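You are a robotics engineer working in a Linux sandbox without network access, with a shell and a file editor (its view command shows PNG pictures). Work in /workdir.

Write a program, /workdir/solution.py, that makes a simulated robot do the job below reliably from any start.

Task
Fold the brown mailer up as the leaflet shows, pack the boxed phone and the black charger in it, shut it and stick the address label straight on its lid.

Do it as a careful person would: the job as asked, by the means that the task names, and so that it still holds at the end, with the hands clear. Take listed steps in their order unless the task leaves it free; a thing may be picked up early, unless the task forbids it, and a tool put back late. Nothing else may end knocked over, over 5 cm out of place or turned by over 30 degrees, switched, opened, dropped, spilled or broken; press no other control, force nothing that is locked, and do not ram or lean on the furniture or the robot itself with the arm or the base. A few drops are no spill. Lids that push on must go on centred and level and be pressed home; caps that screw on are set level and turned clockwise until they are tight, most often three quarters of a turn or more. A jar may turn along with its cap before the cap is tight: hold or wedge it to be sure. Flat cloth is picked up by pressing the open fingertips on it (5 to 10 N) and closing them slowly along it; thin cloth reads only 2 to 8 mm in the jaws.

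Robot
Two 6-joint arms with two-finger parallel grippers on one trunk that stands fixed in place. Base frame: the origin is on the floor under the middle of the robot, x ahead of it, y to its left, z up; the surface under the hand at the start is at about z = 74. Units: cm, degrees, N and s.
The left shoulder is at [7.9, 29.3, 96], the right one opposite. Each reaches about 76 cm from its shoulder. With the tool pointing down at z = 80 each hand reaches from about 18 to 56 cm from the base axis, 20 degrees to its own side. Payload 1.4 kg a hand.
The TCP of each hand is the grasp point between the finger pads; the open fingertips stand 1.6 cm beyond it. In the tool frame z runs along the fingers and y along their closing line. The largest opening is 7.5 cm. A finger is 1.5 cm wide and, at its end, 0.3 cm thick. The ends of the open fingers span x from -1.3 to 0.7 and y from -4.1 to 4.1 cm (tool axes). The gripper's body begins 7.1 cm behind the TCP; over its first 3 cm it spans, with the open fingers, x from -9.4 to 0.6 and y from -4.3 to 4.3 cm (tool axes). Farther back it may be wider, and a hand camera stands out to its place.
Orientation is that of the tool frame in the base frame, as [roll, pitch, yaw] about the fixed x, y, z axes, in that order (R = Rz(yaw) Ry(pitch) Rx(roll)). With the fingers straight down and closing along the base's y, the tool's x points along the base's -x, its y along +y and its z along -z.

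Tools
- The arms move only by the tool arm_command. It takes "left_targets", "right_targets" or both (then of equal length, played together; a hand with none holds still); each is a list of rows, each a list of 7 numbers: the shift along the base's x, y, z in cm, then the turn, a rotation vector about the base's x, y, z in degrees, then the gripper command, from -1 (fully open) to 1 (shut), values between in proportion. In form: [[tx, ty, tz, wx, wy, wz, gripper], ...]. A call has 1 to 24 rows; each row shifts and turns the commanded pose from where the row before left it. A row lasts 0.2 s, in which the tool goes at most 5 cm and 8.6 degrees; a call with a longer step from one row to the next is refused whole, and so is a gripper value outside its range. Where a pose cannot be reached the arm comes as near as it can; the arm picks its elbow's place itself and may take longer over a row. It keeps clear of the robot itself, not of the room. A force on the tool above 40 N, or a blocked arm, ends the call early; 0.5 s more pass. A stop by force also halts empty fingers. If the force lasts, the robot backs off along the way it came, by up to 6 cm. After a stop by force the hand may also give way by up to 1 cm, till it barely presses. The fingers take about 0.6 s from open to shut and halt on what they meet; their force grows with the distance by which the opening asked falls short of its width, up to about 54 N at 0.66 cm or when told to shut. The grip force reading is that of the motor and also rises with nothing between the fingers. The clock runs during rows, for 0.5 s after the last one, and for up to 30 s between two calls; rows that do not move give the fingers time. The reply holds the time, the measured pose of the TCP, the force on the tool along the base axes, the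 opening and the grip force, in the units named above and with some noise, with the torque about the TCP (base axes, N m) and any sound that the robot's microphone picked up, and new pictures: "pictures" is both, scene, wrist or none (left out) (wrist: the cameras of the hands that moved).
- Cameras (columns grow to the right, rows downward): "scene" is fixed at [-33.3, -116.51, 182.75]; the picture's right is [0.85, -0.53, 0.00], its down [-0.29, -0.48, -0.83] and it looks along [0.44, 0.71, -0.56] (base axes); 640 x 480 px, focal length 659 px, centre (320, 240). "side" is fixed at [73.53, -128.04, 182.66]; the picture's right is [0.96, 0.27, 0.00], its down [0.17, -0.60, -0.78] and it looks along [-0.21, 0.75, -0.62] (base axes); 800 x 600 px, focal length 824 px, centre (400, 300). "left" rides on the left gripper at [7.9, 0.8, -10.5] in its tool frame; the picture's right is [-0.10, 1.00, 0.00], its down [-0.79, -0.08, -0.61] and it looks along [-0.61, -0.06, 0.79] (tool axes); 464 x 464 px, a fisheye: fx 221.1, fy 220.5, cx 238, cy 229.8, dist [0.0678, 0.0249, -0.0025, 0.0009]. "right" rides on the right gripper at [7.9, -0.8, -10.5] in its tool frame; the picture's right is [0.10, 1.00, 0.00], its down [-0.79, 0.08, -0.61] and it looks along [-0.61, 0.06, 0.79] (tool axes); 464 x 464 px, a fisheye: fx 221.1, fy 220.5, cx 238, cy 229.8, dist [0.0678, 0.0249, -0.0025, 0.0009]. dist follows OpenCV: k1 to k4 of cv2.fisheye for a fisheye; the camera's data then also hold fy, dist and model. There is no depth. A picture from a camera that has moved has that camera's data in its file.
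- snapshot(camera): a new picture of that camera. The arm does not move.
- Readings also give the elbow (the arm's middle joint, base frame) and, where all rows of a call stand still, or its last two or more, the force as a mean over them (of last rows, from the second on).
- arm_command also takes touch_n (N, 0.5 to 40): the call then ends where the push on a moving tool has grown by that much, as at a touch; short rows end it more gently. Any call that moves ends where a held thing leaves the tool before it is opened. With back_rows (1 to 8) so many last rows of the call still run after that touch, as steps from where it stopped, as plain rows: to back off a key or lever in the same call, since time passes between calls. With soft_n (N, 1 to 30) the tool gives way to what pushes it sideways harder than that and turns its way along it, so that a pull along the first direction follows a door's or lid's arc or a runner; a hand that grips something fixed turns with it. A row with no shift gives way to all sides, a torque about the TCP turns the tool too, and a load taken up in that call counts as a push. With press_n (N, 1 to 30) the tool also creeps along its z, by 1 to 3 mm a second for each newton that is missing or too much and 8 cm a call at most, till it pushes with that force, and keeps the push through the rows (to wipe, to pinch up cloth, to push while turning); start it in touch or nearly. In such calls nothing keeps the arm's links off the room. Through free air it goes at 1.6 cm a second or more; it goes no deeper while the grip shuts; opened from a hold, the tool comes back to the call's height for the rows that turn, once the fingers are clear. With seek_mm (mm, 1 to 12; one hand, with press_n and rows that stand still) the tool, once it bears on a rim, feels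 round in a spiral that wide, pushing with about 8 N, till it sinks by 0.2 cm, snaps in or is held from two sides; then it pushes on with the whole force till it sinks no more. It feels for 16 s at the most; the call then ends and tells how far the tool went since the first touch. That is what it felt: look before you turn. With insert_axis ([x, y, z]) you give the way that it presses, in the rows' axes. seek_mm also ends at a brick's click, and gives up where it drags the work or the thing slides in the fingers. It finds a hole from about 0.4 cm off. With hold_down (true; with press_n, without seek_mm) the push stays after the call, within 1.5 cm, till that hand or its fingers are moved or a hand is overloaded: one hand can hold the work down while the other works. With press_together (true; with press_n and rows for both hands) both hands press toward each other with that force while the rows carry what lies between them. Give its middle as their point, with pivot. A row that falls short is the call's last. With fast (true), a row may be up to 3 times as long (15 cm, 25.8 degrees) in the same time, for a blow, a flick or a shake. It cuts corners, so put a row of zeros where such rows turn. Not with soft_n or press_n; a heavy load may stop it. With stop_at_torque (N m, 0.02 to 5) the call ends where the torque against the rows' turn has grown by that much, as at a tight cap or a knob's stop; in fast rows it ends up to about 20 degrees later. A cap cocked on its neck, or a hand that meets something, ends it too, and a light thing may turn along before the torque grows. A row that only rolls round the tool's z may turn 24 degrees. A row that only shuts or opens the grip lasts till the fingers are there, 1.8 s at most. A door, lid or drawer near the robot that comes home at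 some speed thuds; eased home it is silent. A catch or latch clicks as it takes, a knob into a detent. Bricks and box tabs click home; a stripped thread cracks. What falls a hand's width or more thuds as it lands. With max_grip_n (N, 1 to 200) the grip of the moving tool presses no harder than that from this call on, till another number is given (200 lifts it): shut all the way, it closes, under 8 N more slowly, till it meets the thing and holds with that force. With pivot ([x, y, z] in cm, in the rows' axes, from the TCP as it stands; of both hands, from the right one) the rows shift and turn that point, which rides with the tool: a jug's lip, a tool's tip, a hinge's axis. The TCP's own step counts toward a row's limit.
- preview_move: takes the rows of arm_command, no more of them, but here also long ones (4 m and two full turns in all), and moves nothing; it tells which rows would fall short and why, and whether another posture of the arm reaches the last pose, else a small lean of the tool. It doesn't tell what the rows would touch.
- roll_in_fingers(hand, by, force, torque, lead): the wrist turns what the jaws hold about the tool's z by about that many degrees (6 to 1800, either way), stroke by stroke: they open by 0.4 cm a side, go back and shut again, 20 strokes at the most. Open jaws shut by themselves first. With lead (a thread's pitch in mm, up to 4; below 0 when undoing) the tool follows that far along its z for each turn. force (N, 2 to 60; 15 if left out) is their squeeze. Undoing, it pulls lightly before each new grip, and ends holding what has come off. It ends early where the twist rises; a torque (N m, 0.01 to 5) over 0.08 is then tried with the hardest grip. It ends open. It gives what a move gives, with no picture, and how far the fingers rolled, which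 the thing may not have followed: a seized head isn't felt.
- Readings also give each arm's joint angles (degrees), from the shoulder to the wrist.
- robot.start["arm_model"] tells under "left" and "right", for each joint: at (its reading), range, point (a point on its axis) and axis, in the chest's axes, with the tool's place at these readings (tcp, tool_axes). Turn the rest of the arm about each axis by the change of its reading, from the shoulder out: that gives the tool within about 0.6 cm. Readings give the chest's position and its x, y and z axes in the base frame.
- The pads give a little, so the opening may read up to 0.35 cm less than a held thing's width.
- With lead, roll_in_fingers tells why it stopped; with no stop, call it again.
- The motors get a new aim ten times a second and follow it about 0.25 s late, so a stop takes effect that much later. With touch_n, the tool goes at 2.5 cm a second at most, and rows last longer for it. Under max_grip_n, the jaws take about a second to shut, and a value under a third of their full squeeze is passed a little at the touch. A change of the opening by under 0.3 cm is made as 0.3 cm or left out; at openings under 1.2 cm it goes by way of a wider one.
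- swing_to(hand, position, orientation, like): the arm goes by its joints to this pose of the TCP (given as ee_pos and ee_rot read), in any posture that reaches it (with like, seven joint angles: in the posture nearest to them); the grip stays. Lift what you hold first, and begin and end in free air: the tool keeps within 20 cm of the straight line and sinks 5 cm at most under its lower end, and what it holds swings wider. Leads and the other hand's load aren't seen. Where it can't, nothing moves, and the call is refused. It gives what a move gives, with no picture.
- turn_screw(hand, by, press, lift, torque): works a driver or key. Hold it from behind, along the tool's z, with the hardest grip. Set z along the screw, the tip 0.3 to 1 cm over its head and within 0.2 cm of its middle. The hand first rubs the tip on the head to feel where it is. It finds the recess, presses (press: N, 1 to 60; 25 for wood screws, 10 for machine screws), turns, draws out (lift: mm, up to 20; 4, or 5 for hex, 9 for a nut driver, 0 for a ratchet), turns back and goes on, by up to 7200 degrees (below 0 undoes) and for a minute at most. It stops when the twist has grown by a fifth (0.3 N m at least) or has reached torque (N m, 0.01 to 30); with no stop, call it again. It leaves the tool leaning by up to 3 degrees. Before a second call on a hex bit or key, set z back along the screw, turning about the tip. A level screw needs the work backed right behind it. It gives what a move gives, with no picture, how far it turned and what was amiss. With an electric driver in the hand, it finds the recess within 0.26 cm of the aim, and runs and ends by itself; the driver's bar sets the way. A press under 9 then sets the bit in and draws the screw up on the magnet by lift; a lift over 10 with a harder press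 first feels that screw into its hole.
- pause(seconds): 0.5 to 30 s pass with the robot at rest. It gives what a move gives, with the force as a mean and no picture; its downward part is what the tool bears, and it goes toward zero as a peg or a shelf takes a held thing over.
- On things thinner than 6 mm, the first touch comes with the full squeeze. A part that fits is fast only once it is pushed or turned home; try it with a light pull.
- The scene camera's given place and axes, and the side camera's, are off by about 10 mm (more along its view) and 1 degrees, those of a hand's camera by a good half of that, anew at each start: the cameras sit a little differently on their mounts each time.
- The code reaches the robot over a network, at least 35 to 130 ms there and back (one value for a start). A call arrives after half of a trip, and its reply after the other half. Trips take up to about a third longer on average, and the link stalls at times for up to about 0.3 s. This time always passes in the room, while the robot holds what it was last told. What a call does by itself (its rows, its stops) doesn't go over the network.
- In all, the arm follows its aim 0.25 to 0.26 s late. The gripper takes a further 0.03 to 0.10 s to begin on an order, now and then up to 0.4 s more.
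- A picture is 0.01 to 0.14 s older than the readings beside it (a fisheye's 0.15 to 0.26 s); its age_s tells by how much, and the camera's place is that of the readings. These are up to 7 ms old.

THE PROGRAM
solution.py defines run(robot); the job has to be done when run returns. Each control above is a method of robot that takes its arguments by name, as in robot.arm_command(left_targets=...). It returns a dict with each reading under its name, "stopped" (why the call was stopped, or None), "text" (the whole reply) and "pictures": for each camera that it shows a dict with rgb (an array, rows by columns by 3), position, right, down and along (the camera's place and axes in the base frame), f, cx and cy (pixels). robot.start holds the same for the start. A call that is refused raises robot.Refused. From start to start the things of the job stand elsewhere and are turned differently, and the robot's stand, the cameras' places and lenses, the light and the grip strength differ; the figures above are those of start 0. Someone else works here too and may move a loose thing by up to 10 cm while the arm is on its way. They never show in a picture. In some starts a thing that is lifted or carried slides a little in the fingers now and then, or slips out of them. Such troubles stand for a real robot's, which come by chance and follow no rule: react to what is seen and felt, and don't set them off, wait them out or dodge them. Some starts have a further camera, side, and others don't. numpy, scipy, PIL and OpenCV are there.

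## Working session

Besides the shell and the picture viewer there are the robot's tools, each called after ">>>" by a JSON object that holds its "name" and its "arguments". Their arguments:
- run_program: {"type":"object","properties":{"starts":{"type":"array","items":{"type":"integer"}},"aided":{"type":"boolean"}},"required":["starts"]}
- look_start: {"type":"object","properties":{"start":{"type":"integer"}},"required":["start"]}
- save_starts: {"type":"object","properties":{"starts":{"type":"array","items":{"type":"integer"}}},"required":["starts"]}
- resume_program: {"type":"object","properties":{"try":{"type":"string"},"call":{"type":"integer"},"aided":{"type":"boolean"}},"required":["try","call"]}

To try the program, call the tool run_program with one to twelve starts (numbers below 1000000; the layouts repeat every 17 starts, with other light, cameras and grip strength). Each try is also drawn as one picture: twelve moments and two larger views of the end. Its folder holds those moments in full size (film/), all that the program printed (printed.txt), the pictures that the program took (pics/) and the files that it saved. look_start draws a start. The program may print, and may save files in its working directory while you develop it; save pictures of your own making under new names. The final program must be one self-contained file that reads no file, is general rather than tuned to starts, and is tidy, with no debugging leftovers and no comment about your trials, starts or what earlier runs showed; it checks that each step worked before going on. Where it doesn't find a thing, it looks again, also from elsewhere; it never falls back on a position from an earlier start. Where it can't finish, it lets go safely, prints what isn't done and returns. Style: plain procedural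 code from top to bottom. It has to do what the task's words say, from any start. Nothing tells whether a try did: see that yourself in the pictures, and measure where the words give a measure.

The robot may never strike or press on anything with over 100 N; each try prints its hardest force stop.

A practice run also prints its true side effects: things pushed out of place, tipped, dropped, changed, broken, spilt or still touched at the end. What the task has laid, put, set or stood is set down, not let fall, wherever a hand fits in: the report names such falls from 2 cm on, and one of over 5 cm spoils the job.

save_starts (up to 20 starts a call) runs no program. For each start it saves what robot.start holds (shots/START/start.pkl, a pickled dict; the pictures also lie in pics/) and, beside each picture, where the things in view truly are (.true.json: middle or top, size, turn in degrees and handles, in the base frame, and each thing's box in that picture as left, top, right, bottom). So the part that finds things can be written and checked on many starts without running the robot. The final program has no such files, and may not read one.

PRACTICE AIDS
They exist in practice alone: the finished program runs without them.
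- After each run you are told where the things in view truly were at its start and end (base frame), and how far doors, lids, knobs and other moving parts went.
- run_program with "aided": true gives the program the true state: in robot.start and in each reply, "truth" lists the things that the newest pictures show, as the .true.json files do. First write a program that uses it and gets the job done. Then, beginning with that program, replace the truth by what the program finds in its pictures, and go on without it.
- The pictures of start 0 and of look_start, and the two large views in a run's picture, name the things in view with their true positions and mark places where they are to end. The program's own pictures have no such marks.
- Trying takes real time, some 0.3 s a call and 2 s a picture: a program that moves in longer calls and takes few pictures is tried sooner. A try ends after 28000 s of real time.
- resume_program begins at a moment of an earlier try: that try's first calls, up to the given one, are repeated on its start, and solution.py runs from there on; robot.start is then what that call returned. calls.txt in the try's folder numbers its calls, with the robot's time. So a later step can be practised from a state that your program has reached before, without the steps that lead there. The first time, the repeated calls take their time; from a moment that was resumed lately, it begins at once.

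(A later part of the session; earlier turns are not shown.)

```bash
cd /workdir; cat src/p7_fold.py harness.py
```

```text
from p6_handle import *


# ---------------------------------------------------------------- folding the box
# A crease springs back to about half of the furthest that it has been bent, so what has to stay
# up by itself is first folded flat.

def fold(name):
    return S.mailer.folds.get(name, 0)


def fold_back_ear(hand):
    """Lifts the flat ear's edge by the friction of a finger's pad, then pushes the ear over and flat."""
    def pose(out, height, tilt, force=None):
        return aim(hand, (7.8, EAR_V + out, height), lean(12, tilt), opening=5, finger=OUT, force=force)

    press({OTHER[hand]: ((8, 6, CARD), lean(15, 10))}, 12)
    travel({hand: [above(pose(6.5, 0, 15), 10), above(pose(6.5, 0, 15), 3)]})
    if fold(hand + ' back ear') < 12:
        go(hand, pose(6.5, 0, 15), pose(6.5, 0, 15, (0, 0, -4)), speed=1, rest=1)
        go(hand, pose(5.07, 0, 15, (0, -2, -4)), pose(5.07, 0, 15, (0, -8, -3)), speed=1, rest=1)
        flick = []
        for angle in (14, 28, 42, 55):
            c, s = cos_sin(angle)
            flick.append(pose(5.07 * c, 5.07 * s + 0.7, 15 - 0.4 * angle, (0, -8 * c, -5.6 * s)))
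        go(hand, *flick, speed=4.9, turn=8.5)
        go(hand, pose(7, 5, 25), pose(6.3, 1, 25))
    way = [pose(6.3, 0.3, 25), pose(4.2, 0.5, 25), pose(3.3, 1.2, 25, (0, -2, 0))]
    for angle in range(40, 161, 20):
        c, s = cos_sin(angle)
        way.append(pose(3.6 * c, 3.6 * s + CARD, 25 - 0.06 * angle, (0, -1.5 * s, 1.5 * c)))
    go(hand, *way, pose(-3.6, 0.6, 15, (0, 0, -8)), speed=1.5, rest=1)
    go(hand, pose(-3.6, 0.9, 15), pose(-1, 6, 15), pose(2, 9, 15))


def back_ear_stands(hand):
    name = hand + ' back ear'
    return 72 < look([{name: 90}], {name: (0, 120)})[name] < 115


def back_ear_pose(hand, angle, tilt, opening=0., push=0.):
    """Jaws round the standing back ear, when the back wall is at this angle."""
    c, s = cos_sin(angle)
    point = (DEPTH + 3.3 * c - 2.9 * s, EAR_V, CARD / 2 + 3.3 * s + 2.9 * c)
    return aim(hand, point, lean(tilt, 0), opening=opening, force=-UP * push)


def take_back_ear(hand, angle, tilt):
    travel({hand: [above(back_ear_pose(hand, angle, tilt + 8, 4.5), 7)]})
    go(hand, back_ear_pose(hand, angle, tilt, 4.5), rest=1)
    grip(hand, 0, max_grip_n=200)
    if read_opening(hand) < 0.08:
        raise Trouble(f'the {hand} back ear is not in the fingers')


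def turn_back_wall(hand, angles, upright, push=3.):
    """Turns the back wall by the ear in the jaws; the fingers point straight down at the angle `upright`."""
    go(hand, *[back_ear_pose(hand, angle, angle - upright, push=push) for angle in angles], rest=2)


def crease_back_wall():
    """Bends the back wall for good, so that the lid's weight can tip the front of the blank up."""
    start = fold('back')
    take_back_ear('right', start, 1)
    turn_back_wall('right', np.linspace(start, start + 54 - fold('base'), 9), start - 1)
    turn_back_wall('right', start + vec(45, 36, 27, 19), start - 1, 1)
    let_go('right')


def back_wall_creased():
    folds = look([{'base': 0, 'back': 19}], {'base': (0, 32), 'back': (0, 32)})
    return folds['base'] + folds['back'] > 12


def push_front_wall(end):
    """The left hand's near finger pushes the front wall round its crease, as hard as that takes."""
    def pose(angle, force=None):
        c, s = cos_sin(angle)
        point = (-DEPTH - 4.6 * c - 0.3 * s, 3.5, 0.45 + 4.6 * s - 0.3 * c)
        late = ramp(angle, 30, 178)
        return aim('left', point, lean(24 - 24 * late, 28), OUT, OPEN - 1.5 * late, FRONT, force)

    angle, push = -99, 2.
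    for _ in range(24):
        u, _, z = fingertip('left', FRONT)
        before, angle = angle, np.degrees(np.arctan2(z - 0.45, -DEPTH - u)) + 4
        if angle > end - 4:
            break
        push = np.clip(push + 0.2 * (14 - angle + before), 2, 12)
        c, s = cos_sin(angle)
        go('left', pose(min(angle + 14, end), (push * s, 0, push * c)), speed=1.2)
    if end > 150:
        go('left', pose(178, (0, 0, -11)), speed=1, rest=1)
    go('left', *[pose(back) for back in np.arange(min(angle, 170), 0.57 * end - 30, -15)], speed=2)


def fold_front_wall():
    """Pressing the creased back wall down tips the front up, and a finger goes under the front wall."""
    def under(distance, depth, tilt):
        c, s = cos_sin(tipped)
        point = (DEPTH - distance * c - depth * s, 3.5, max(distance * s - depth * c, 0.6))
        return aim('left', point, lean(tilt, 28), OUT, OPEN, FRONT)

    def on_base(angle, push=0.):
        c, s = cos_sin(angle)
        return aim('right', (DEPTH - 7.6 * c, 0.5, CARD + 7.6 * s), lean(5, 28), force=-UP * push)

    tipped = fold('base') + fold('back')
    if fold('front') < 22:
        press({'right': ((8.5, 0.5, CARD), lean(8, 24))}, 4)
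        travel({'left': [above(under(18.6, 1.8, 7), 9), under(18.6, 1.8, 7)]})
        go('left', under(16.5, 2.4, 18), under(14.3, 2.6, 28), speed=1, rest=1)
        rise('right', height=7)
        travel({'right': [above(on_base(tipped), 5), above(on_base(tipped), 1.5)]})
        go('right', on_base(tipped), on_base(tipped / 2, 3), on_base(0, 7), on_base(0, 13), speed=0.8, rest=1)
        push_front_wall(90)
        rise('right', height=9)
        press({'right': ((2.8, 0.5, CARD), lean(5, 28))}, 14)
    else:
        press({'right': ((2.8, 0.5, CARD), lean(5, 28))}, 14)
        c, s = cos_sin(fold('front'))
        outside = aim('left', (-DEPTH - 6.5 * c - 1.8, 3.5, 4.6 * s - 0.8), lean(12, 28), OUT, OPEN, FRONT)
        travel({'left': [above(outside, 9), outside]})
    push_front_wall(170)


def front_wall_stands():
    ears = {hand + ' front ear': (-50, 10) for hand in HANDS}
    folds = look([{'front': 88, **dict.fromkeys(ears, -35)}, {'front': 40}], {'front': (0, 110), **ears})
    return 74 < folds['front'] < 110


def fold_front_ear(hand):
    """Turns the ear of the standing front wall inward in the jaws, then pinches it flat on the wall."""
    wall = rot_y(fold('front') - 90)

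    def gripped(angle, opening, jaws=None, radius=3.9):
        (c, s), (jaw_c, jaw_s) = cos_sin(angle), cos_sin(angle if jaws is None else jaws)
        point = vec(-DEPTH, EAR_V, CARD / 2) + wall @ (radius * s, radius * c, 3.4)
        return aim(hand, point, wall @ -UP, wall @ (-jaw_s, -jaw_c, 0), opening, (-jaw_c, jaw_s, 0))

    def swept(angle, opening, push=0.):
        c, s = cos_sin(angle)
        point = (-DEPTH + 3.3 * s - 0.9 * max(c, 0) - 0.2 * min(c, 0), EAR_V + 3.3 * c + 1.8 * s * s, 3.4)
        return aim(hand, point, lean(0, 22), OUT, opening, BACK, vec(c, -s, 0) * push)

    press({OTHER[hand]: ((-0.5, 13, CARD), lean(12, 8))}, 12)
    if fold(hand + ' front ear') < 62:
        travel({hand: [above(gripped(-62, OPEN, 35, 3.6), 9), gripped(-62, OPEN, 35, 3.6)]})
        closing = zip((-45, -30, -15, 0, 8, 15, 25, 35), (7, 6, 5, 4, 3, 2, 1, 0.5))
        go(hand, *[gripped(angle, opening, 35, 3.6) for angle, opening in closing], speed=1, rest=1, max_grip_n=25)
        go(hand, gripped(35, 0), rest=3)
        go(hand, *[gripped(angle, 0) for angle in range(50, 151, 10)], rest=1)
        go(hand, *[gripped(angle, 0) for angle in range(140, 89, -10)])
        go(hand, gripped(90, 3), gripped(90, 3), above(gripped(90, 3), 6), max_grip_n=200)
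    go(hand, above(swept(60, 7), 7), swept(60, 7))
    closing = zip((80, 100, 120, 135, 150, 165), (7, 7, 6, 4.5, 3, 2))
    go(hand, *[swept(angle, opening, 1) for angle, opening in closing], speed=0.8, rest=1)
    go(hand, aim(hand, (0.15 - DEPTH, 6.2, 3.4), lean(0, 22), OUT), speed=0.5, rest=4, max_grip_n=200)
    go(hand, *[swept(angle, opening) for angle, opening in ((165, 2), (140, 4), (120, 6), (90, 7))], speed=1)
    go(hand, above(swept(80, 7), 7), speed=2)


def front_ear_stands(hand):
    name = hand + ' front ear'
    return look([{name: 92}], {name: (-50, 110)})[name] > 80


def hold_back_wall_up():
    """Leaves the left hand holding the back wall upright by its ear. The right wrist starts the turn,
    and while both hands hold, they slide the box to where its sides have room."""
    if holds('left'):
        return
    start = fold('back')
    take_back_ear('right', start, -2)
    turn_back_wall('right', np.linspace(start, 50, 9), start + 2)
    take_back_ear('left', 50, 2)
    S.mailer = moved(S.side_place, **{**S.mailer.folds, 'base': 0, 'back': 50})
    move({'right': [back_ear_pose('right', 50, 48 - start, push=2)], 'left': [back_ear_pose('left', 50, 2, push=2)]},
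         speed=1.2, turn=3, rest=1)
    let_go('right')
    turn_back_wall('left', np.linspace(50, 88, 7), 48)
    S.holder = 'left'
    look([{'back': 88}], {'back': (70, 100)})


def square_front_wall():
    """Pushes the front wall in till its ears stand on the base, so that the sides' rims fit over them."""
    def pose(gap, push=0.):
        return aim('right', (-DEPTH - gap, 5, 5), lean(-6, 28), OUT, force=vec(push, 0, 0))

    travel({'right': [above(pose(4), 7), pose(4)]})
    go('right', pose(1.5), pose(0.3, 2), pose(0, 4), speed=0.8, rest=1)
    go('right', pose(0.3), pose(3), above(pose(3), 6), speed=1.5)


def hold_wall(hand):
    def pose(opening, push=0.):
        return aim(hand, (-1.5, 9.53, 3.6), lean(22, 0), opening=opening, force=-UP * push)

    if not holds(hand):
        travel({hand: [above(pose(4), 7)]})
        go(hand, pose(4), rest=1)
        grip(hand, 0, max_grip_n=200)
    go(hand, pose(0, 4), speed=1, rest=1)
    S.holder = hand


def side_pose(hand, v, z, tilt, opening, force=None):
    """The inner fingertip on a point over the middle of a side, the fingers leaning inward."""
    return aim(hand, (-1.5, v, z), lean(22 / cos_sin(tilt)[0] ** 0.8, tilt), FRONT, opening, IN, force)


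def raise_side(hand, rock):
    """The other hand rocks the box so that the fingertips get under the side, which they then push up."""
    def pose(angle, radius, tilt, opening):
        c, s = cos_sin(angle)
        return side_pose(hand, WIDTH + radius * c, radius * s, tilt, opening, vec(0, -s, c))

    holder, level = OTHER[hand], S.command[OTHER[hand]]
    origin, axes = mirrored(holder)
    v, z = vec(*cos_sin(rock - 2)) * (23.42 + WIDTH) - (WIDTH, 1.9)
    go(holder, turned(level, origin + axes[:, 1] * WIDTH, axes[:, 0] * rock * SIDE[hand]), turn=4, rest=1)
    travel({hand: [side_pose(hand, v + 2.5, 15, 35, 0), side_pose(hand, v + 2.5, z, 35, 0)]})
    go(hand, side_pose(hand, v - 1.5, z, 35, 0), speed=1.2, rest=1)
    move({hand: [pose(angle, 11.3, 40, 0) for angle in np.linspace(5 + 2 * rock, 48, 4)], holder: [level]},
         speed=1.2, turn=4, rest=1)
    go(hand, pose(58, 11.3, 48, 3.5), pose(74, 10.9, 52, 6), speed=1.2)


def roll_side(hand):
    """Rolls the side's outer half in over the ears while the outer finger backs the wall. The inner finger
    first draws the narrow rim over, then rides up so that the tabs clear the base, and at last drags
    them down into their slots."""
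    def pose(angle, radius, tilt, push, pull=0.):
        c, s = cos_sin(angle)
        v, z = 9.5 + radius * c + 0.45 * s, 6.65 + radius * s - 0.45 * c
        return side_pose(hand, v, z, tilt, min(7, (10.2 - v) / cos_sin(tilt)[0] + 5 * ramp(angle, 150, 100)),
                         vec(0, -s, c) * push + vec(0, c, s) * pull)

    def astride(v, z, opening, push=0.):
        return aim(hand, (-1.5, v, z), lean(22, 0), opening=opening, force=-UP * push)

    go(hand, pose(100, 4.3, 55, 2), pose(120, 4, 55, 3), pose(135, 3.8, 52, 3), pose(150, 3.8, 46, 3),
       pose(165, 4, 40, 3), pose(180, 4.5, 32, 3, 1), speed=1.2, rest=1)
    S.heard = ''
    go(hand, pose(195, 5.2, 22, 2, 1), pose(210, 5.7, 12, 1.5), pose(225, 5.7, 5, 1, -1), pose(240, 5.6, 0, 0, -2),
       speed=0.8, rest=1, max_grip_n=200)
    go(hand, astride(8.7, 1.3, 2.8), astride(9.1, 1.4, 1.9), astride(9.5, 1.7, 0), speed=0.2, rest=4)
    for squeeze, push in ((10, 10), (10, 18), (13, 24)):
        if S.heard.count('click') < 2:
            go(hand, astride(9.5, 1.5, 0, push), speed=1, rest=1, max_grip_n=squeeze)


def fold_side(hand):
    if hand == 'right':
        hold_back_wall_up()
        square_front_wall()
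    else:
        hold_wall('right')
    raise_side(hand, {'right': 9, 'left': 20}[hand])
    roll_side(hand)
    let_go(hand)


def side_locked(hand):
    """A side whose tabs are not in springs back."""
    wall, rim, liner = (f'{hand} {part}' for part in ('wall', 'rim', 'liner'))
    locked = {wall: 90, rim: 82, liner: 98, 'front': 88, 'back': 88, hand + ' front ear': 90, hand + ' back ear': 90}
    if look([locked, {wall: 50, rim: 45, liner: 50}], {wall: (0, 95)})[wall] < 75:
        return False
    S.mailer = moved(S.mailer, **locked)
    let_go(OTHER[hand])
    return True
# dev only: recorder + checkpoints around the program in src/
import sys,os,pickle,glob,traceback,importlib,time,json
sys.path[:0]=['/workdir/src','/workdir']
import numpy as np
np.set_printoptions(precision=2,suppress=True,linewidth=220,legacy='1.25')
import p9_main as M, p4_calib, p2_arm
from p9_main import *
MODS=[m for k,m in sys.modules.items() if re.match(r'p\d\w?_',k)]
def patch(name,f):
    for m in MODS:
        if hasattr(m,name): setattr(m,name,f)
D=SimpleNamespace(n=0,truth={},step='',cam='side',film=False,views=0,split=None,also=None)
def log(*a):
    with open('log.txt','a') as f: print(*a,file=f)
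def ab(n): return {'base':'tip','back':'bk','front':'fw','lid':'lid','flap':'flap'}.get(n) or ''.join(w[0] for w in n.replace('brown mailer ','').split())
def tstate(all=False):
    out={ab(k):round(t['now']) for k,t in D.truth.items() if 'now' in t and (all or abs(t['now'])>3)}
    m=D.truth.get('brown mailer'); s=f"M({m['centre'][0]},{m['centre'][1]},{m['yaw']+90:.0f},t{m['tilt']})" if m else ''
    return s+' '+' '.join(f'{k}={v}' for k,v in sorted(out.items()))
def where():
    fr=[x for x in traceback.extract_stack() if '/src/p' in x.filename and x.name not in('move','play','carry_out','go','grip','travel','photograph','<listcomp>','<dictcomp>','<genexpr>')]
    return '>'.join(f'{x.name}:{x.lineno}' for x in fr[-2:])
BIG=('robot','reading','sightings','wood','mat','zone','free','arm','mount','places')
class Rec:
    def __init__(f,robot): f.r=robot; f.start=robot.start; f.Refused=robot.Refused; f.take(robot.start,0)
    def take(f,r,n=1):
        D.n+=n
        for t in r.get('truth') or []: D.truth[t['name']]=t
        return r
    def small(f):
        with open('small.pkl','ab') as g: pickle.dump((D.n,{k:v for k,v in vars(S).items() if k not in BIG},tstate()),g)
    def snapshot(f,camera):
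        r=f.take(f.r.snapshot(camera=camera)); return r
    def pause(f,**k): return f.take(f.r.pause(**k))
    def preview_move(f,**k): D.n+=1; return f.r.preview_move(**k)
    def arm_command(f,**k):
        keys=[x for x in k if x.endswith('_targets')]; n=len(k[keys[0]])
        if D.film and D.split and where().endswith(tuple(D.split[1:])) and n>D.split[0]:
            for i in range(0,n,D.split[0]):
                r=f.arm_command(**{**k,**{x:k[x][i:i+D.split[0]] for x in keys}})
                if r['stopped']: break
            return r
        f.small()
        with open('rows.pkl','ab') as g: pickle.dump((D.n+1,k),g)
        film=D.film and not where().startswith(D.skip); r=f.take(f.r.arm_command(**k)); S.reading=r; out=[]
        for h in HANDS:
            if h+'_targets' in k or film:
                t=fingertip(h) if hasattr(S,'mailer') else vec(0,0,0)
                out.append(f"{h[0].upper()}{t.round(1)} w{r[h+'_gripper_width']:.2f} g{r[h+'_grip_force']:.0f} F{np.round(r[h+'_contact_force']).astype(int)}".replace('  ',' '))
        short=[v for x,v in r.items() if 'out of reach' in x]; n=D.n
        if film: f.take(f.r.snapshot(camera=D.cam))
        if film and D.also: f.take(f.r.snapshot(camera=D.also))
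        log(f'#{n}',where(),*out,r.get('heard') or '',('STOP '+r['stopped'][:90]) if r['stopped'] else '',('SHORT '+short[0]) if short else '',tstate() if film else '')
        return r
def checkpoint(index):
    D.marks[index]=(D.n,S.reading['time'],pickle.dumps(({k:v for k,v in vars(S).items() if k not in('robot','reading')},D.truth)))
    pickle.dump(D.marks,open('marks.pkl','wb'))
def run(robot,until=None,film=(),extra=None,resume=None,skip=('look','zzz'),keep=True,split=None,pre=None,at=None,lead=None,start=None):
    D.split=split; rec=Rec(robot); first=0; D.marks={}; D.skip=tuple(skip)
    D.cam='side' if robot.start['time']>0 or 'side' in robot.start['pictures'] else 'scene'
    if robot.start['time']>0:
        t=robot.start['time']; cands=[]
        for p in sorted(glob.glob(f'/workdir/runs/{resume}*/marks.pkl')):
            marks=pickle.load(open(p,'rb')); cands+=[(abs(v[1]-t),k,marks) for k,v in marks.items()]
        e,first,marks=min(cands,key=lambda c:c[:2]); D.marks={k:v for k,v in marks.items() if k<first}
        if at:
            first=max(k for k,v in marks.items() if v[0]<=at); D.marks={k:v for k,v in marks.items() if k<=first}
        D.n=marks[first][0]; state,D.truth=pickle.loads(marks[first][2]); vars(S).update(state); S.robot,S.reading=rec,robot.start
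        if at:
            D.n=at; small={}; n=0; g=os.path.exists(os.path.dirname(p)+'/small.pkl') and open(os.path.dirname(p)+'/small.pkl','rb')
            while g:
                n,small,_=pickle.load(g)
                if n>=at: break
            vars(S).update(small); log('at',n); first=first+1 if start is None else start
        D.cam=getattr(S,'devcam','side'); log('resumed',first,round(e,2))
    else: set_up(rec); S.devcam=D.cam
    if pre: pre()
    if getattr(D,'strict',True) and robot.start['time']>0: patch('back_off',lambda:(_ for _ in ()).throw(Trouble('strict')))
    real_photo=p4_calib.photograph
    def photo(hand):
        snap=rec.snapshot; got={}
        def spy(camera): r=snap(camera); got.update(r['pictures'][camera]); return r
        rec.snapshot=spy; v=real_photo(hand); rec.snapshot=snap; v.n=D.n
        if keep:
            with open('views.pkl','ab') as f: pickle.dump((D.n,D.step,where(),hand,got,{k:x for k,x in S.reading.items() if k not in('pictures','text','truth','arm_model')},dict(S.error),getattr(S,'mailer',None),dict(D.truth)),f)
        return v
    patch('photograph',photo)
    if hasattr(M,'look'):
        real_look=M.look
        def look(*a,**k):
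            t0=time.process_time(); r=real_look(*a,**k); m=S.mailer
            log(f"   LOOK {m.origin[0]:.1f},{m.origin[1]:.1f},{heading(m.axes):.0f} z{m.origin[2]-74:.1f} m{getattr(m,'match',0):.2f} {time.process_time()-t0:.0f}s",' '.join(f'{ab(k)}={v:.0f}' for k,v in sorted(m.folds.items()) if abs(v)>3),'| T',tstate()); return r
        patch('look',look)
    M.print=lambda *a:(print(*a),log(*a))
    try:
        pickle.dump(D.marks,open('marks.pkl','wb'))
        if lead: D.film=bool(film); lead()
        for index,(name,act,check) in list(enumerate(M.STEPS))[first:]:
            S.reading=rec.take(robot.pause(seconds=.5))
            D.step=name; checkpoint(index)
            if until is not None and index>until: break
            D.film=index in film; log(f'== {index} {name} @{D.n}'); t0=time.process_time(); M.carry_out(name,act,check); log(f'   done cpu {time.process_time()-t0:.0f}s',tstate())
        if extra: D.film=False; extra()
    except (Trouble,robot.Refused) as e:
        print('TROUBLE',D.step,e); log('TROUBLE',e,'|'.join(f'{x.name}:{x.lineno}' for x in traceback.extract_tb(e.__traceback__)))
    print('end',D.step,tstate())
```

```bash
cd /workdir; sed -n 170,321p steps.py; cat lib.py
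```

```text
    grip(g,1,n=5,max_grip_n=200,say='grip')
    go(g,[bp(g,a,a-2,(0,0,-3)) for a in np.linspace(0,mid+2,8)],hold=1,say='turned'); look('mid')
    l0=38-(a1-mid)
    go(h,hover(bp(h,mid,l0+8,w=4),6),v=5,w=8); go(h,bp(h,mid,l0,w=4),hold=1); grip(h,1,n=5,max_grip_n=200,say='grip')
    grip(g,G(4),n=3); p,R=meas(g); go(g,(p-R[:,2]*7+UP*2,R,G(4))); park(g)
    go(h,[bp(h,a,l0+a-mid,(0,0,-3)) for a in np.linspace(mid,a1+3,7)],hold=1,say='turned'); look('up'); print(tip(h))
def turn(h,P,w,n=4,t=(0,0,0),m=None):
    """commands turning hand h about mailer point P by rotation vector w (mailer frame, left-hand form)"""
    o,Q=frame(); m=SG[h] if m is None else m; M=A(1,m,1); c=o+Q@(A(*P)*M); w=Q@(A(*w)*M*m); p,R,g=cmd(h)
    return [(c+rv(w*k)@(p-c)+Q@(A(*t)*M)*k,rv(w*k)@R,g) for k in np.linspace(0,1,n+1)[1:]]
def side_up(h,u=-1.):
    g=OT[h]; keep=tuple(cmd(g))
    go(g,turn(g,(0,9.85,0),(-6,0,0)),hold=1); snap('side','rolled')
    E=lambda v,z,F=None,lam=20:T(h,(u,v,z),Z(15,lam),w=6,f=O,F=F)
    go(h,[hover(E(25.3,2.2),10),E(25.3,2.2)],v=4,w=8); go(h,E(22.6,1.6),v=1,hold=1); snap('side','under')
    way=[]
    for a in (20,30,40):
        c,n=cs(a); way.append(E(9.85+12*c+.3*n,12*n-.3*c,(0,-1.5*n,1.5*c)))
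    move(**{h:way,g:keep},v=1.2,hold=1); snap('side','40')
    way=[]
    for a in range(50,111,10):
        c,n=cs(a); way.append(E(9.85+11.3*c+.3*n,11.3*n-.3*c,(0,-1.5*n,1.5*c)))
    go(h,way,v=1.5,hold=1); snap('side','110')
    go(h,[E(12,11.5),E(17,10),E(21,11),E(22,18)],v=2.5); look('rest')
def side_roll(h,u=-1.5):
    def B(psi,lam,w,F=3.,r=4.3,c0=(9.5,6.65)):
        c,n=cs(psi); return T(h,(u,c0[0]+r*c+.45*n,c0[1]+r*n-.45*c),Z(22/cs(lam)[0]**.8,lam),w=w,f=I,F=A(0,-n,c)*F)
    go(h,[hover(B(50,45,2,0,c0=(17.5,4.5)),6),B(50,45,2,0,c0=(17.5,4.5))],v=4,w=8,hold=1)
    go(h,[B(70,48,4,1,c0=(14.5,5.3)),B(85,52,6,1,c0=(12,6.3)),B(100,55,7,2),B(120,55,7),B(135,52,7)],v=1.2,hold=1); snap('side','135'); print(tip(h,I))
    go(h,[B(150,46,6.7),B(165,40,6.4),B(180,32,6)],v=1,hold=1); snap('side','180'); print(tip(h,I))
    go(h,[B(195,24,5.6,2),B(210,16,5,1),B(225,10,4.2,1)],v=1,hold=1); snap('side','225'); print(tip(h,I))
    go(h,[B(240,5,3.2,0),B(255,0,2.2,0),B(270,0,1.2,0)],v=.7,hold=1,say='270'); snap('side','270')
    grip(h,1,n=4,say='pinch'); snap('side','pinched')
def side_roll(h,u=-1.5):
    def B(psi,lam,w,F=3.,r=4.3,c0=(9.5,6.65)):
        c,n=cs(psi); return T(h,(u,c0[0]+r*c+.45*n,c0[1]+r*n-.45*c),Z(22/cs(lam)[0]**.8,lam),w=w,f=I,F=A(0,-n,c)*F)
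    go(h,[hover(B(50,45,2,0,c0=(17.5,4.5)),6),B(50,45,2,0,c0=(17.5,4.5))],v=4,w=8,hold=1)
    go(h,[B(70,48,4,1,c0=(14.5,5.3)),B(85,52,6,1,c0=(12,6.3)),B(100,55,7,2),B(120,55,7),B(135,52,7),B(150,46,6.7),B(165,40,6.4),B(180,32,6)],v=1.2,hold=1); snap('side','180'); print(tip(h,I))
    go(h,[B(195,24,5.6,2),B(210,16,5,1),B(225,10,4.2,1),B(240,5,3.4,0)],v=1,hold=1); snap('side','240'); print(tip(h,I))
    P=lambda z,w,v,F=None:T(h,(u,v,z),Z(22,0),w=w,F=F)
    go(h,P(1.1,3.2,8.7),v=.5,hold=1); go(h,[P(1.1,2.2,9.1),P(1.1,0,9.5)],v=.5,hold=4,say='pinch'); snap('side'); print(tip(h))
    P0=tip(h); grip(h,1,n=4,max_grip_n=10)
    for N in (8,16,20,24):
        r=go(h,T(h,P0,Z(22,0),F=(0,0,-N)),v=1,hold=1,say=str(N))
        if r.get('heard'): break
    go(h,T(h,tip(h),Z(22,0)),v=1); snap('side','home')
def wall_hold(h):
    P=lambda w,F=None:T(h,(-1.5,9.53,3.6),Z(22,0),w=w,F=F)
    go(h,[hover(P(4),7),P(4)],hold=1,max_grip_n=200); go(h,P(0),hold=4); go(h,P(0,(0,0,-4)),hold=1,v=1)
def let_go(h):
    grip(h,G(4),n=3,max_grip_n=200); p,R=meas(h); go(h,(p-R[:,2]*7+UP*2,R,G(4)))
def pack(h,name,wid,hh,z0,lam=12,fw=6,v=0):
    t=s.v['truth'][name]; c=A(*t['centre']); yaw=(t['yaw']+60)%180-60; print(t)
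    R=Rz(yaw)@tool(Z(lam,0),(-1,0,0)); P=A(c[0],c[1],74.35); p=P-R[:,2]*1.6
    go(h,[(p+UP*9,R,-1)],v=5,w=8); go(h,(p,R,-1),hold=1); go(h,(p,R,1),hold=4,max_grip_n=25,say='grip'); go(h,(p+UP*13,R,1),v=3)
    E=lambda z,w=0:T(h,(-.3,v,z),Z(fw,lam),x=O,w=w)
    go(h,[hover(E(z0+.4),12)],v=5,w=8,hold=1); snap(h); go(h,E(z0+.4),v=1.5,hold=1,say='in'); snap(h); print(tip(h))
    go(h,E(z0+.4,wid+.8),hold=3,max_grip_n=200); go(h,hover(E(z0+.4,wid+.8),12),v=2); look('packed'); print(s.v['truth'][name])
def away(h):
    go(h,T(h,(-2,32,20),Z(10,0),w=7.5),v=5,w=8.5)
def pack(h,name,wid,hh,z0,lam=12,fw=8,v=0):
    t=s.v['truth'][name]; c=A(*t['centre']); yaw=(t['yaw']+60)%180-60; print(t)
    R=Rz(yaw)@tool(Z(lam,0),(-1,0,0)); P=A(c[0],c[1],74.35); p=P-R[:,2]*1.6
    go(h,[(p+UP*9,R,-1)],v=5,w=8); go(h,(p,R,-1),hold=1); go(h,(p,R,1),hold=4,max_grip_n=25,say='grip'); go(h,(p+UP*13,R,1),v=3)
    E=lambda z,w=0,u=-.5,v=v:T(h,(u,v,z),Z(fw,lam),x=O,w=w)
    go(h,[E(13,u=-4,v=24),E(11,u=-4),E(9,u=-1)],v=5,w=8,hold=1); snap(h); go(h,E(z0+.4),v=1.5,hold=1,say='in'); snap(h); print(tip(h))
    go(h,E(z0+.4,wid+.8),hold=3,max_grip_n=200); go(h,[E(9,wid+.8,u=-1),E(12,wid+.8,u=-4),E(13,u=-4,v=24,w=7.5)],v=3); look('packed'); print(s.v['truth'][name])
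def pack(h,name,wid,hh,z0,lam=8,fw=0,v=0):
    t=s.v['truth'][name]; c=A(*t['centre']); yaw=(t['yaw']+60)%180-60
    R=Rz(yaw)@tool(Z(lam,0),(-1,0,0)); P=A(c[0],c[1],74.2); p=P-R[:,2]*1.6
    go(h,[(p+UP*9,R,-1)],v=5,w=8); go(h,(p,R,-1),hold=1); go(h,(p,R,1),hold=4,max_grip_n=200,say='grip'); go(h,(p+UP*2.5,R,1),v=1.5)
    E=lambda z,w=0,u=0,v=v:T(h,(u,v,z),Z(fw,lam),x=O,w=w)
    go(h,[E(3,u=-2,v=22),E(10,u=-2,v=21),E(9.5,u=-2),E(8.5)],v=3,w=8,hold=1); snap(h); go(h,E(z0+.2),v=1.5,hold=1,say='in'); snap(h); print(tip(h))
    go(h,E(z0+.2,wid+.5),hold=3); go(h,[E(9,wid+.5),E(12,wid+.5,u=-3),E(13,u=-4,v=24,w=7.5)],v=3); look('packed'); print(s.v['truth'][name])
HU,HZ=5.42,6.65
def flap_pose(h,fold,phi,w=0,P=0,lam=30,v=4.8,sd=2.8):
    """pinch on the flap with the lid folded by fold and the flap by phi"""
    Q1=Ry(-fold); Q2=Ry(-fold-phi); c,n=cs(lam)
    return T(h,A(HU,v,HZ)+Q1@A(0,0,10.5)+Q2@A(0,0,sd),Q2@A(0,-n,-c),x=O,w=w,F=Q1@A(0,0,-P))
def flap_hold(g):
    go(g,[flap_pose(g,-1.5,5,5,v=v) for v in (22,4.8)],v=4,w=8,hold=1); grip(g,1,n=5,max_grip_n=200); go(g,flap_pose(g,-1.5,5,0,4),v=1,hold=1,say='flap')
def flap_leave(g):
    grip(g,G(4),n=3); go(g,flap_pose(g,-1.5,5,4,v=22),v=4)
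def wing(h,z0=12.5,lam=58):
    def W(a,w,F=0,r=3.7,c=.7):
        co,n=cs(a); return T(h,(HU+.2-r*n+c*co,8.63+r*co+c*n,z0),Z(0,lam),x=O,w=w,f=FR,F=A(-co,-n,0)*F)
    t=W(0,2,c=2.5); far=W(0,2,r=10,c=2.5)
    go(h,[hover(far,6),far,t],v=4,w=8,hold=1); snap('side','ready')
    go(h,[W(a,w,F) for a,w,F in ((0,2,0),(20,3,1.5),(40,5,2),(60,6.5,2.5),(80,7,2.5),(100,7,3))],v=1,hold=1); snap('side','100'); print(tip(h,FR),tip(OT[h]))
    go(h,[W(a,w,F) for a,w,F in ((120,6,3),(135,4.5,2),(150,3,1),(165,2,0))],v=.8,hold=1); snap('side','165'); print(tip(h,FR),tip(OT[h]))
    go(h,T(h,(HU,5,z0),Z(0,lam),x=O,w=0),v=.5,hold=4,say='pinch'); snap('side','pinched')
    go(h,[W(a,w) for a,w in ((165,2),(140,4.5),(120,6.5),(90,7.5),(70,7.5))]+[W(60,7.5,r=9)],v=1.5); snap('side','free')
def flap_fold(h,back=40,phi=115):
    go(h,[flap_pose(h,-back*k,phi*k,0,4) for k in np.linspace(0,1,13)[1:]],w=8,hold=1,say='folded'); snap('side','folded')
    go(h,[flap_pose(h,-back+(back-5)*k,phi+(55-phi)*k,0,4-3*k) for k in np.linspace(0,1,7)[1:]],w=8,hold=1); snap('side','back')
    grip(h,G(4),n=3); p,R=meas(h); go(h,(p-R[:,2]*5,R,G(4))); look('rest')
def D(psi,lam):
    c,n=cs(psi); cl,nl=cs(lam); return n,-c*nl,-c*cl
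def backstop(g):
    B=lambda u,v,z,a=-14:T(g,(u,v,z),D(a,48),x=O)
    go(g,[B(8,22,14,0),B(8,14,6,-8),B(7.5,2,3.5),B(6,2,3.5)],v=3,w=8,hold=1,say='stop')
def tuck(h,sd=3.3,phi0=51):
    def C(fold,phi,N,fw,off=.3):
        Q1=Ry(-fold); Q2=Ry(-fold-phi)
        return T(h,A(HU,-2,HZ)+Q1@A(0,0,10.5)+Q2@A(off,0,sd),D(fw,40),x=O,F=Q2@A(-N,0,0))
    t=C(0,phi0,0,15,2); go(h,[(t[0]+A(-3,-6,4),)+t[1:],t],v=3,w=8,hold=1); snap('side','ready')
    for way in (((0,phi0,0,15),(15,phi0+8,1,18),(30,phi0+18,1.5,25)),((42,80,2.5,35),(48,95,3.5,45)),((50,105,4,50),(50,114,4.5,55)),((58,114,4.5,55),(68,112,4,55))):
        go(h,[C(*a) for a in way],v=1,hold=1); snap('side',str(way[-1])); print(tip(h),tip(OT[h]))
    p,R=meas(h); go(h,(p-R[:,2]*5,R,1),v=2); snap('side','free')
def tuck(h):
    def C(fold,phi,fw,w,sd=4,N=1.,off=.3):
        Q1=Ry(-fold); Q2=Ry(-fold-phi)
        return T(h,A(HU,-1,HZ)+Q1@A(0,0,10.5)+Q2@A(off,0,sd),D(fw,30),x=O,w=w,f=FR,F=Q2@A(-N,0,0)+Q1@A(-N,0,0))
    t=C(0,52,8,6,N=0,off=2); go(h,[(t[0]+A(-3,-6,3),)+t[1:],t],v=3,w=8,hold=1); snap('side','ready')
    for way in (((0,55,8,6,3.5,0),(10,75,8,6,3.5,.3),(20,92,8,6,3.5,.5)),((28,98,14,5),(36,102,22,4.2),(44,108,35,4)),((50,114,45,4),),((58,114,52,3.9),(65,112,55,3.7)),((72,106,55,2.6,3),(78,100,50,1.5,1.8))):
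        go(h,[C(*a) for a in way],v=1,hold=1); snap('side',str(way[-1])); print(tip(h,FR),tip(OT[h]))
    p,R=meas(h); go(h,(p-R[:,2]*3+UP*4,R,1),v=2); snap('side','free')
def shut(h):
    P=lambda z,F=None:T(h,(-3.5,0,z),D(10,25),x=O,F=F)
    go(h,P(13),hold=1); go(h,[P(6.8),P(6.8,(0,0,-5))],v=1,hold=1); snap('side','pressed'); go(h,P(14),v=2); snap('side','free')
def tuck(h,lam=22):
    def C(fold,phi,fw,w,sd=4.2,N=1.5,off=.3):
        Q1=Ry(-fold); Q2=Ry(-fold-phi)
        return T(h,A(HU,0,HZ)+Q1@A(0,0,10.5)+Q2@A(off,0,sd),D(fw,lam),x=O,w=w,f=FR,F=(0,0,-N))
    t=C(0,52,12,7,N=0,off=1.5); go(h,[(t[0]+A(-3,-6,1),)+t[1:],t],v=3,w=8,hold=1); snap('side','ready')
    for way in (((0,60,10,7,4.4,0),(2,80,7,7,4.2,.3),(6,102,4,6.5,4.2,.5)),((18,108,4,4.8),(32,114,6,4.6)),((46,120,12,4.4),),((56,120,18,4.4),(63,118,24,4.4)),((72,106,30,4.4,2.6),(80,100,30,4,1.3))):
        go(h,[C(*a) for a in way],v=1,hold=1); snap('side',str(way[-1])); print(tip(h,FR))
    up(h,7); snap('side','free')
def lid_home(h,lam=22):
    def C(fold,fw,w,r=6.4,N=1.5):
        c,n=cs(fold); return T(h,(HU-r*n+.3*c,0,HZ+r*c+.3*n),D(fw,lam),x=O,w=w,f=BK,F=(0,0,-N))
    go(h,[C(65,22,5.5),C(67,18,7.5)],v=1,hold=1); snap('side','open')
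    go(h,[C(75,14,7.5,7),C(83,10,7.5,7.5,2),C(90,8,7.5,8,3)],v=.7,hold=1,say='90'); snap('side','90')
    go(h,C(90,8,7.5,8,9),v=.7,hold=2,say='press'); snap('side','press')
    go(h,[C(90,8,7.5,8,1),C(70,8,7.5,8,0),C(40,8,7.5,10,0)],v=.7,hold=1); snap('side','free')
    s.robot.pause(seconds=10); snap('side','later')
def label_pose(h,c,Q,pitch,az,w,depth=1.4,dz=0,du=0,side=-1,back=0):
    R=Q@Ry(pitch)@Rz(az)@tool((1,0,0),(0,side,0)); P=c+Q@A(-4.6+depth+du,-2.,dz)
    return P-R[:,2]*(1.6+back),R,G(w)
def label_pick(h='left',pitch=35,az=15):
    L=s.v['truth']['address label']; c=A(*L['centre']); Q=Rz(L['yaw']+90)
    P=lambda w,p=pitch,**k:label_pose(h,c,Q,p,az,w,**{'dz':.3,**k})
    go(h,[hover(P(4),7)],v=5,w=8,hold=1); snap(h); go(h,[P(4,du=-2.5,dz=3),P(4,du=-2.5),P(4)],v=1.5,hold=2,say='in'); snap(h); snap('side')
    go(h,P(0),hold=4,say='pinch'); snap(h); print(s.v['truth']['address label'])
    go(h,P(0,dz=2,du=.3),v=.7,hold=1,say='2'); snap('side'); print(s.v['truth']['address label'])
    go(h,P(0,dz=5,du=1),v=.7,hold=1,say='5'); snap('side'); print(s.v['truth']['address label'])
    go(h,P(0,dz=10,du=2),v=.7,hold=1,say='10'); snap('side'); snap(h); print(s.v['truth']['address label'])
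def FF(h,t,F):
    p,R,g=t; r=R[:,2]*1.6; F=A(*F); q,e=s.arm[h].ik(p,R,qof(h)); J=s.arm[h].jac(q); p,R=s.arm[h].fk(q+np.degrees((J.T@np.r_[F,np.cross(r,F)])/100/K))[:2]
    return p,R,g
def lab():
    t=s.v['truth']['address label']; f=s.v['truth'].get('label feeder',{}); print('   L',t['centre'],t['yaw'],t['tilt'],t['foot_top_z'],'feeder',f.get('centre'))
from dev import *
SG={'left':1,'right':-1}; OT={'left':'right','right':'left'}
UP=A(0,0,1); K=A(70,70,80,13,11,11)
def frame(): return s.v['M']
def setM(M=None): s.v['M']=M or mailer(); s.v['dz']={}; save()
def look(say='',cam='side'):
    snap(cam,say); setM()
def qof(h): return np.array(s.last[h+'_joint angles'])[[0,1,3,4,5,6]]
def T(h,P,z,x=(-1,0,0),w=0,f=None,F=None,m=None):
    """fingertip point P (mailer frame, left-hand form), tool direction z, camera side x, opening w, finger toward f, force F"""
    o,Q=frame(); Q=Q*A(1,SG[h] if m is None else m,1)
    R=tool(Q@A(*z),Q@A(*x)); y=0
    if f is not None: y=np.sign(R[:,1]@(Q@A(*f)))*w/2
    r=R@A(0,y,1.6); p=o+Q@A(*P)-r+UP*s.v.setdefault('dz',{}).get(h,0)
    q,e=s.arm[h].ik(p,R,qof(h))
    if e>.2: print('!! unreachable',h,A(*P),round(e,1),q.round(0))
    if F is not None:
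        F=Q@A(*F); J=s.arm[h].jac(q); d=J@((J.T@np.r_[F,np.cross(r,F)])/100/K)
        p=p+d[:3]; R=rv(np.degrees(d[3:]))@R
    return p,R,G(w)
def Z(fwd=0,inw=0):
    return np.tan(np.radians(fwd)),-np.tan(np.radians(inw)),-1
def go(h,x,**k): return move(**{h:x},**k)
def up(h,d=6,**k):
    p,R=meas(h); return go(h,(p+UP*d,R,cmd(h)[2]),v=4,**k)
def hover(t,d): return (t[0]+UP*d,)+tuple(t[1:])
def tip(h,f=None,m=None):
    p,R=meas(h); o,Q=frame(); Q=Q*A(1,SG[h] if m is None else m,1); y=0
    if f is not None: y=np.sign(R[:,1]@(Q@A(*f)))*s.last[h+'_gripper_width']/2
    return Q.T@(p+R@A(0,y,1.6)-o-UP*s.v.setdefault('dz',{}).get(h,0))
def cs(a): return np.cos(np.radians(a)),np.sin(np.radians(a))
def drag(goal):
    look('drag'); o,Q=frame(); y0=logR(Q)[2]; P=(-1,13,0.3); z=Z(12,0)
    move(**{h:hover(T(h,P,z),3) for h in H},v=5,w=8,hold=1)
    move(**{h:T(h,P,z,F=(0,0,-6)) for h in H},v=1,hold=1)
    way={h:[] for h in H}
    for k in np.linspace(0,1,5)[1:]:
        setM((o+(goal-o)*k,Rz(y0*(1-k))))
        for h in H: way[h].append(T(h,P,z,F=(0,0,-6)))
    move(**way,v=2,hold=1)
    for it in range(3):
        e={h:(T(h,P,z)[0]-meas(h)[0])*A(1,1,0) for h in H}; print(e)
        if max(np.linalg.norm(x) for x in e.values())<.4: break
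        move(**{h:(cmd(h)[0]+e[h],)+tuple(cmd(h)[1:]) for h in H},v=1,hold=1)
    move(**{h:[T(h,P,z,F=(0,0,-6)),hover(T(h,P,z),4)] for h in H},v=2)
    look('after')
def land(h,t,above=3):
    go(h,hover(t,above),v=5,w=8,hold=1); free=None
    for d in (.9,.4,-.1,-.5,-.9,-1.3,-1.7):
        go(h,hover(t,d),v=.8); lag=meas(h)[0][2]-cmd(h)[0][2]
        if free is None: free=min(lag,.6)
        if lag>free+.3: break
    e=meas(h)[0]-t[0]; s.v['dz'][h]=s.v['dz'].get(h,0)+e[2]; save()
    print(f"#{s.v['n']} land",h[0],'d',d,'free',round(free,2),'err',e,'F',s.last[h+'_contact_force'])
def hold(h,P,z,N=12,x=(-1,0,0),m=None):
    land(h,T(h,P,z,x,m=m)); go(h,T(h,P,z,x,F=(0,0,-N),m=m),v=1,hold=1,say='hold')
O=(0,1,0); I=(0,-1,0); FR=(-1,0,0); BK=(1,0,0)
def park(*hs):
    way={}
    for h in hs or H:
        p,R=meas(h); t=T(h,(-2,20,16),Z(10,15),w=7.5)
        way[h]=[(A(p[0],p[1],max(p[2],88)),R,cmd(h)[2]),t]
    move(**way,v=5,w=8.5)
def preview(**way):
    n=max(map(len,way.values())); a={}
    for h in way:
        p,R,g=cmd(h); rows=[]
        for p1,R1,g1 in way[h]+[way[h][-1]]*(n-len(way[h])):
            rows.append([*map(float,p1-p),*map(float,logR(R1@R.T)),float(g1)]); p,R=p1,R1
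        a[h+'_targets']=rows
    r=s.robot.preview_move(**a); s.v['n']+=1
    m=re.findall(r'row (\d+): ([^;]*);',r['text'])
    return (int(m[0][0]),m[0][1][-16:]) if m else None
def track(h,way,gain=.7,cap=3.,say=None,v=1.2,**k):
    """way: list of dicts for T; one call each, with the lag fed back"""
    dp=np.zeros(3); dw=np.zeros(3)
    for a in way:
        p,R,g=T(h,**a); go(h,(p+dp,rv(dw)@R,g),v=v,**k)
        p0,R0,_=T(h,**{**a,'F':None}); pm,Rm=meas(h)
        if say: print(f"#{s.v['n']} {say}",A(*a['P']),'tip',tip(h,a.get('f')),'dp',dp.round(1),'F',A(*s.last[h+'_contact_force']).round(0),'other',tip(OT[h],m=SG[h]),s.last.get('sound',''))
        dp+=gain*(p0-pm); dw+=gain*logR(R0@Rm.T)
        dp*=min(1,cap/np.linalg.norm(dp)); dw*=min(1,3*cap/np.linalg.norm(dw))

BALLS=np.array([[x,y*k,z,r] for x,y,z,r in [[0,0,-.7,1.4],[9.3,0,-12.2,2.1],[-7.8,2.6,-8.2,3],[-.8,2.2,-7.1,2.9],[-3.3,0,-13.3,3.8],[-3.1,0,-18,3.5],[-8.1,0,-12.1,2.7]] for k in (1,-1)])
def platform(p,R,g=1):
    q=p+BALLS[:,:3]@R.T; dx=q[:,0]-15.1; dz=q[:,2]-86
    return float((np.hypot(np.maximum(dx,0),np.maximum(dz,0))+np.minimum(np.maximum(dx,dz),0)-BALLS[:,3]).min())
```

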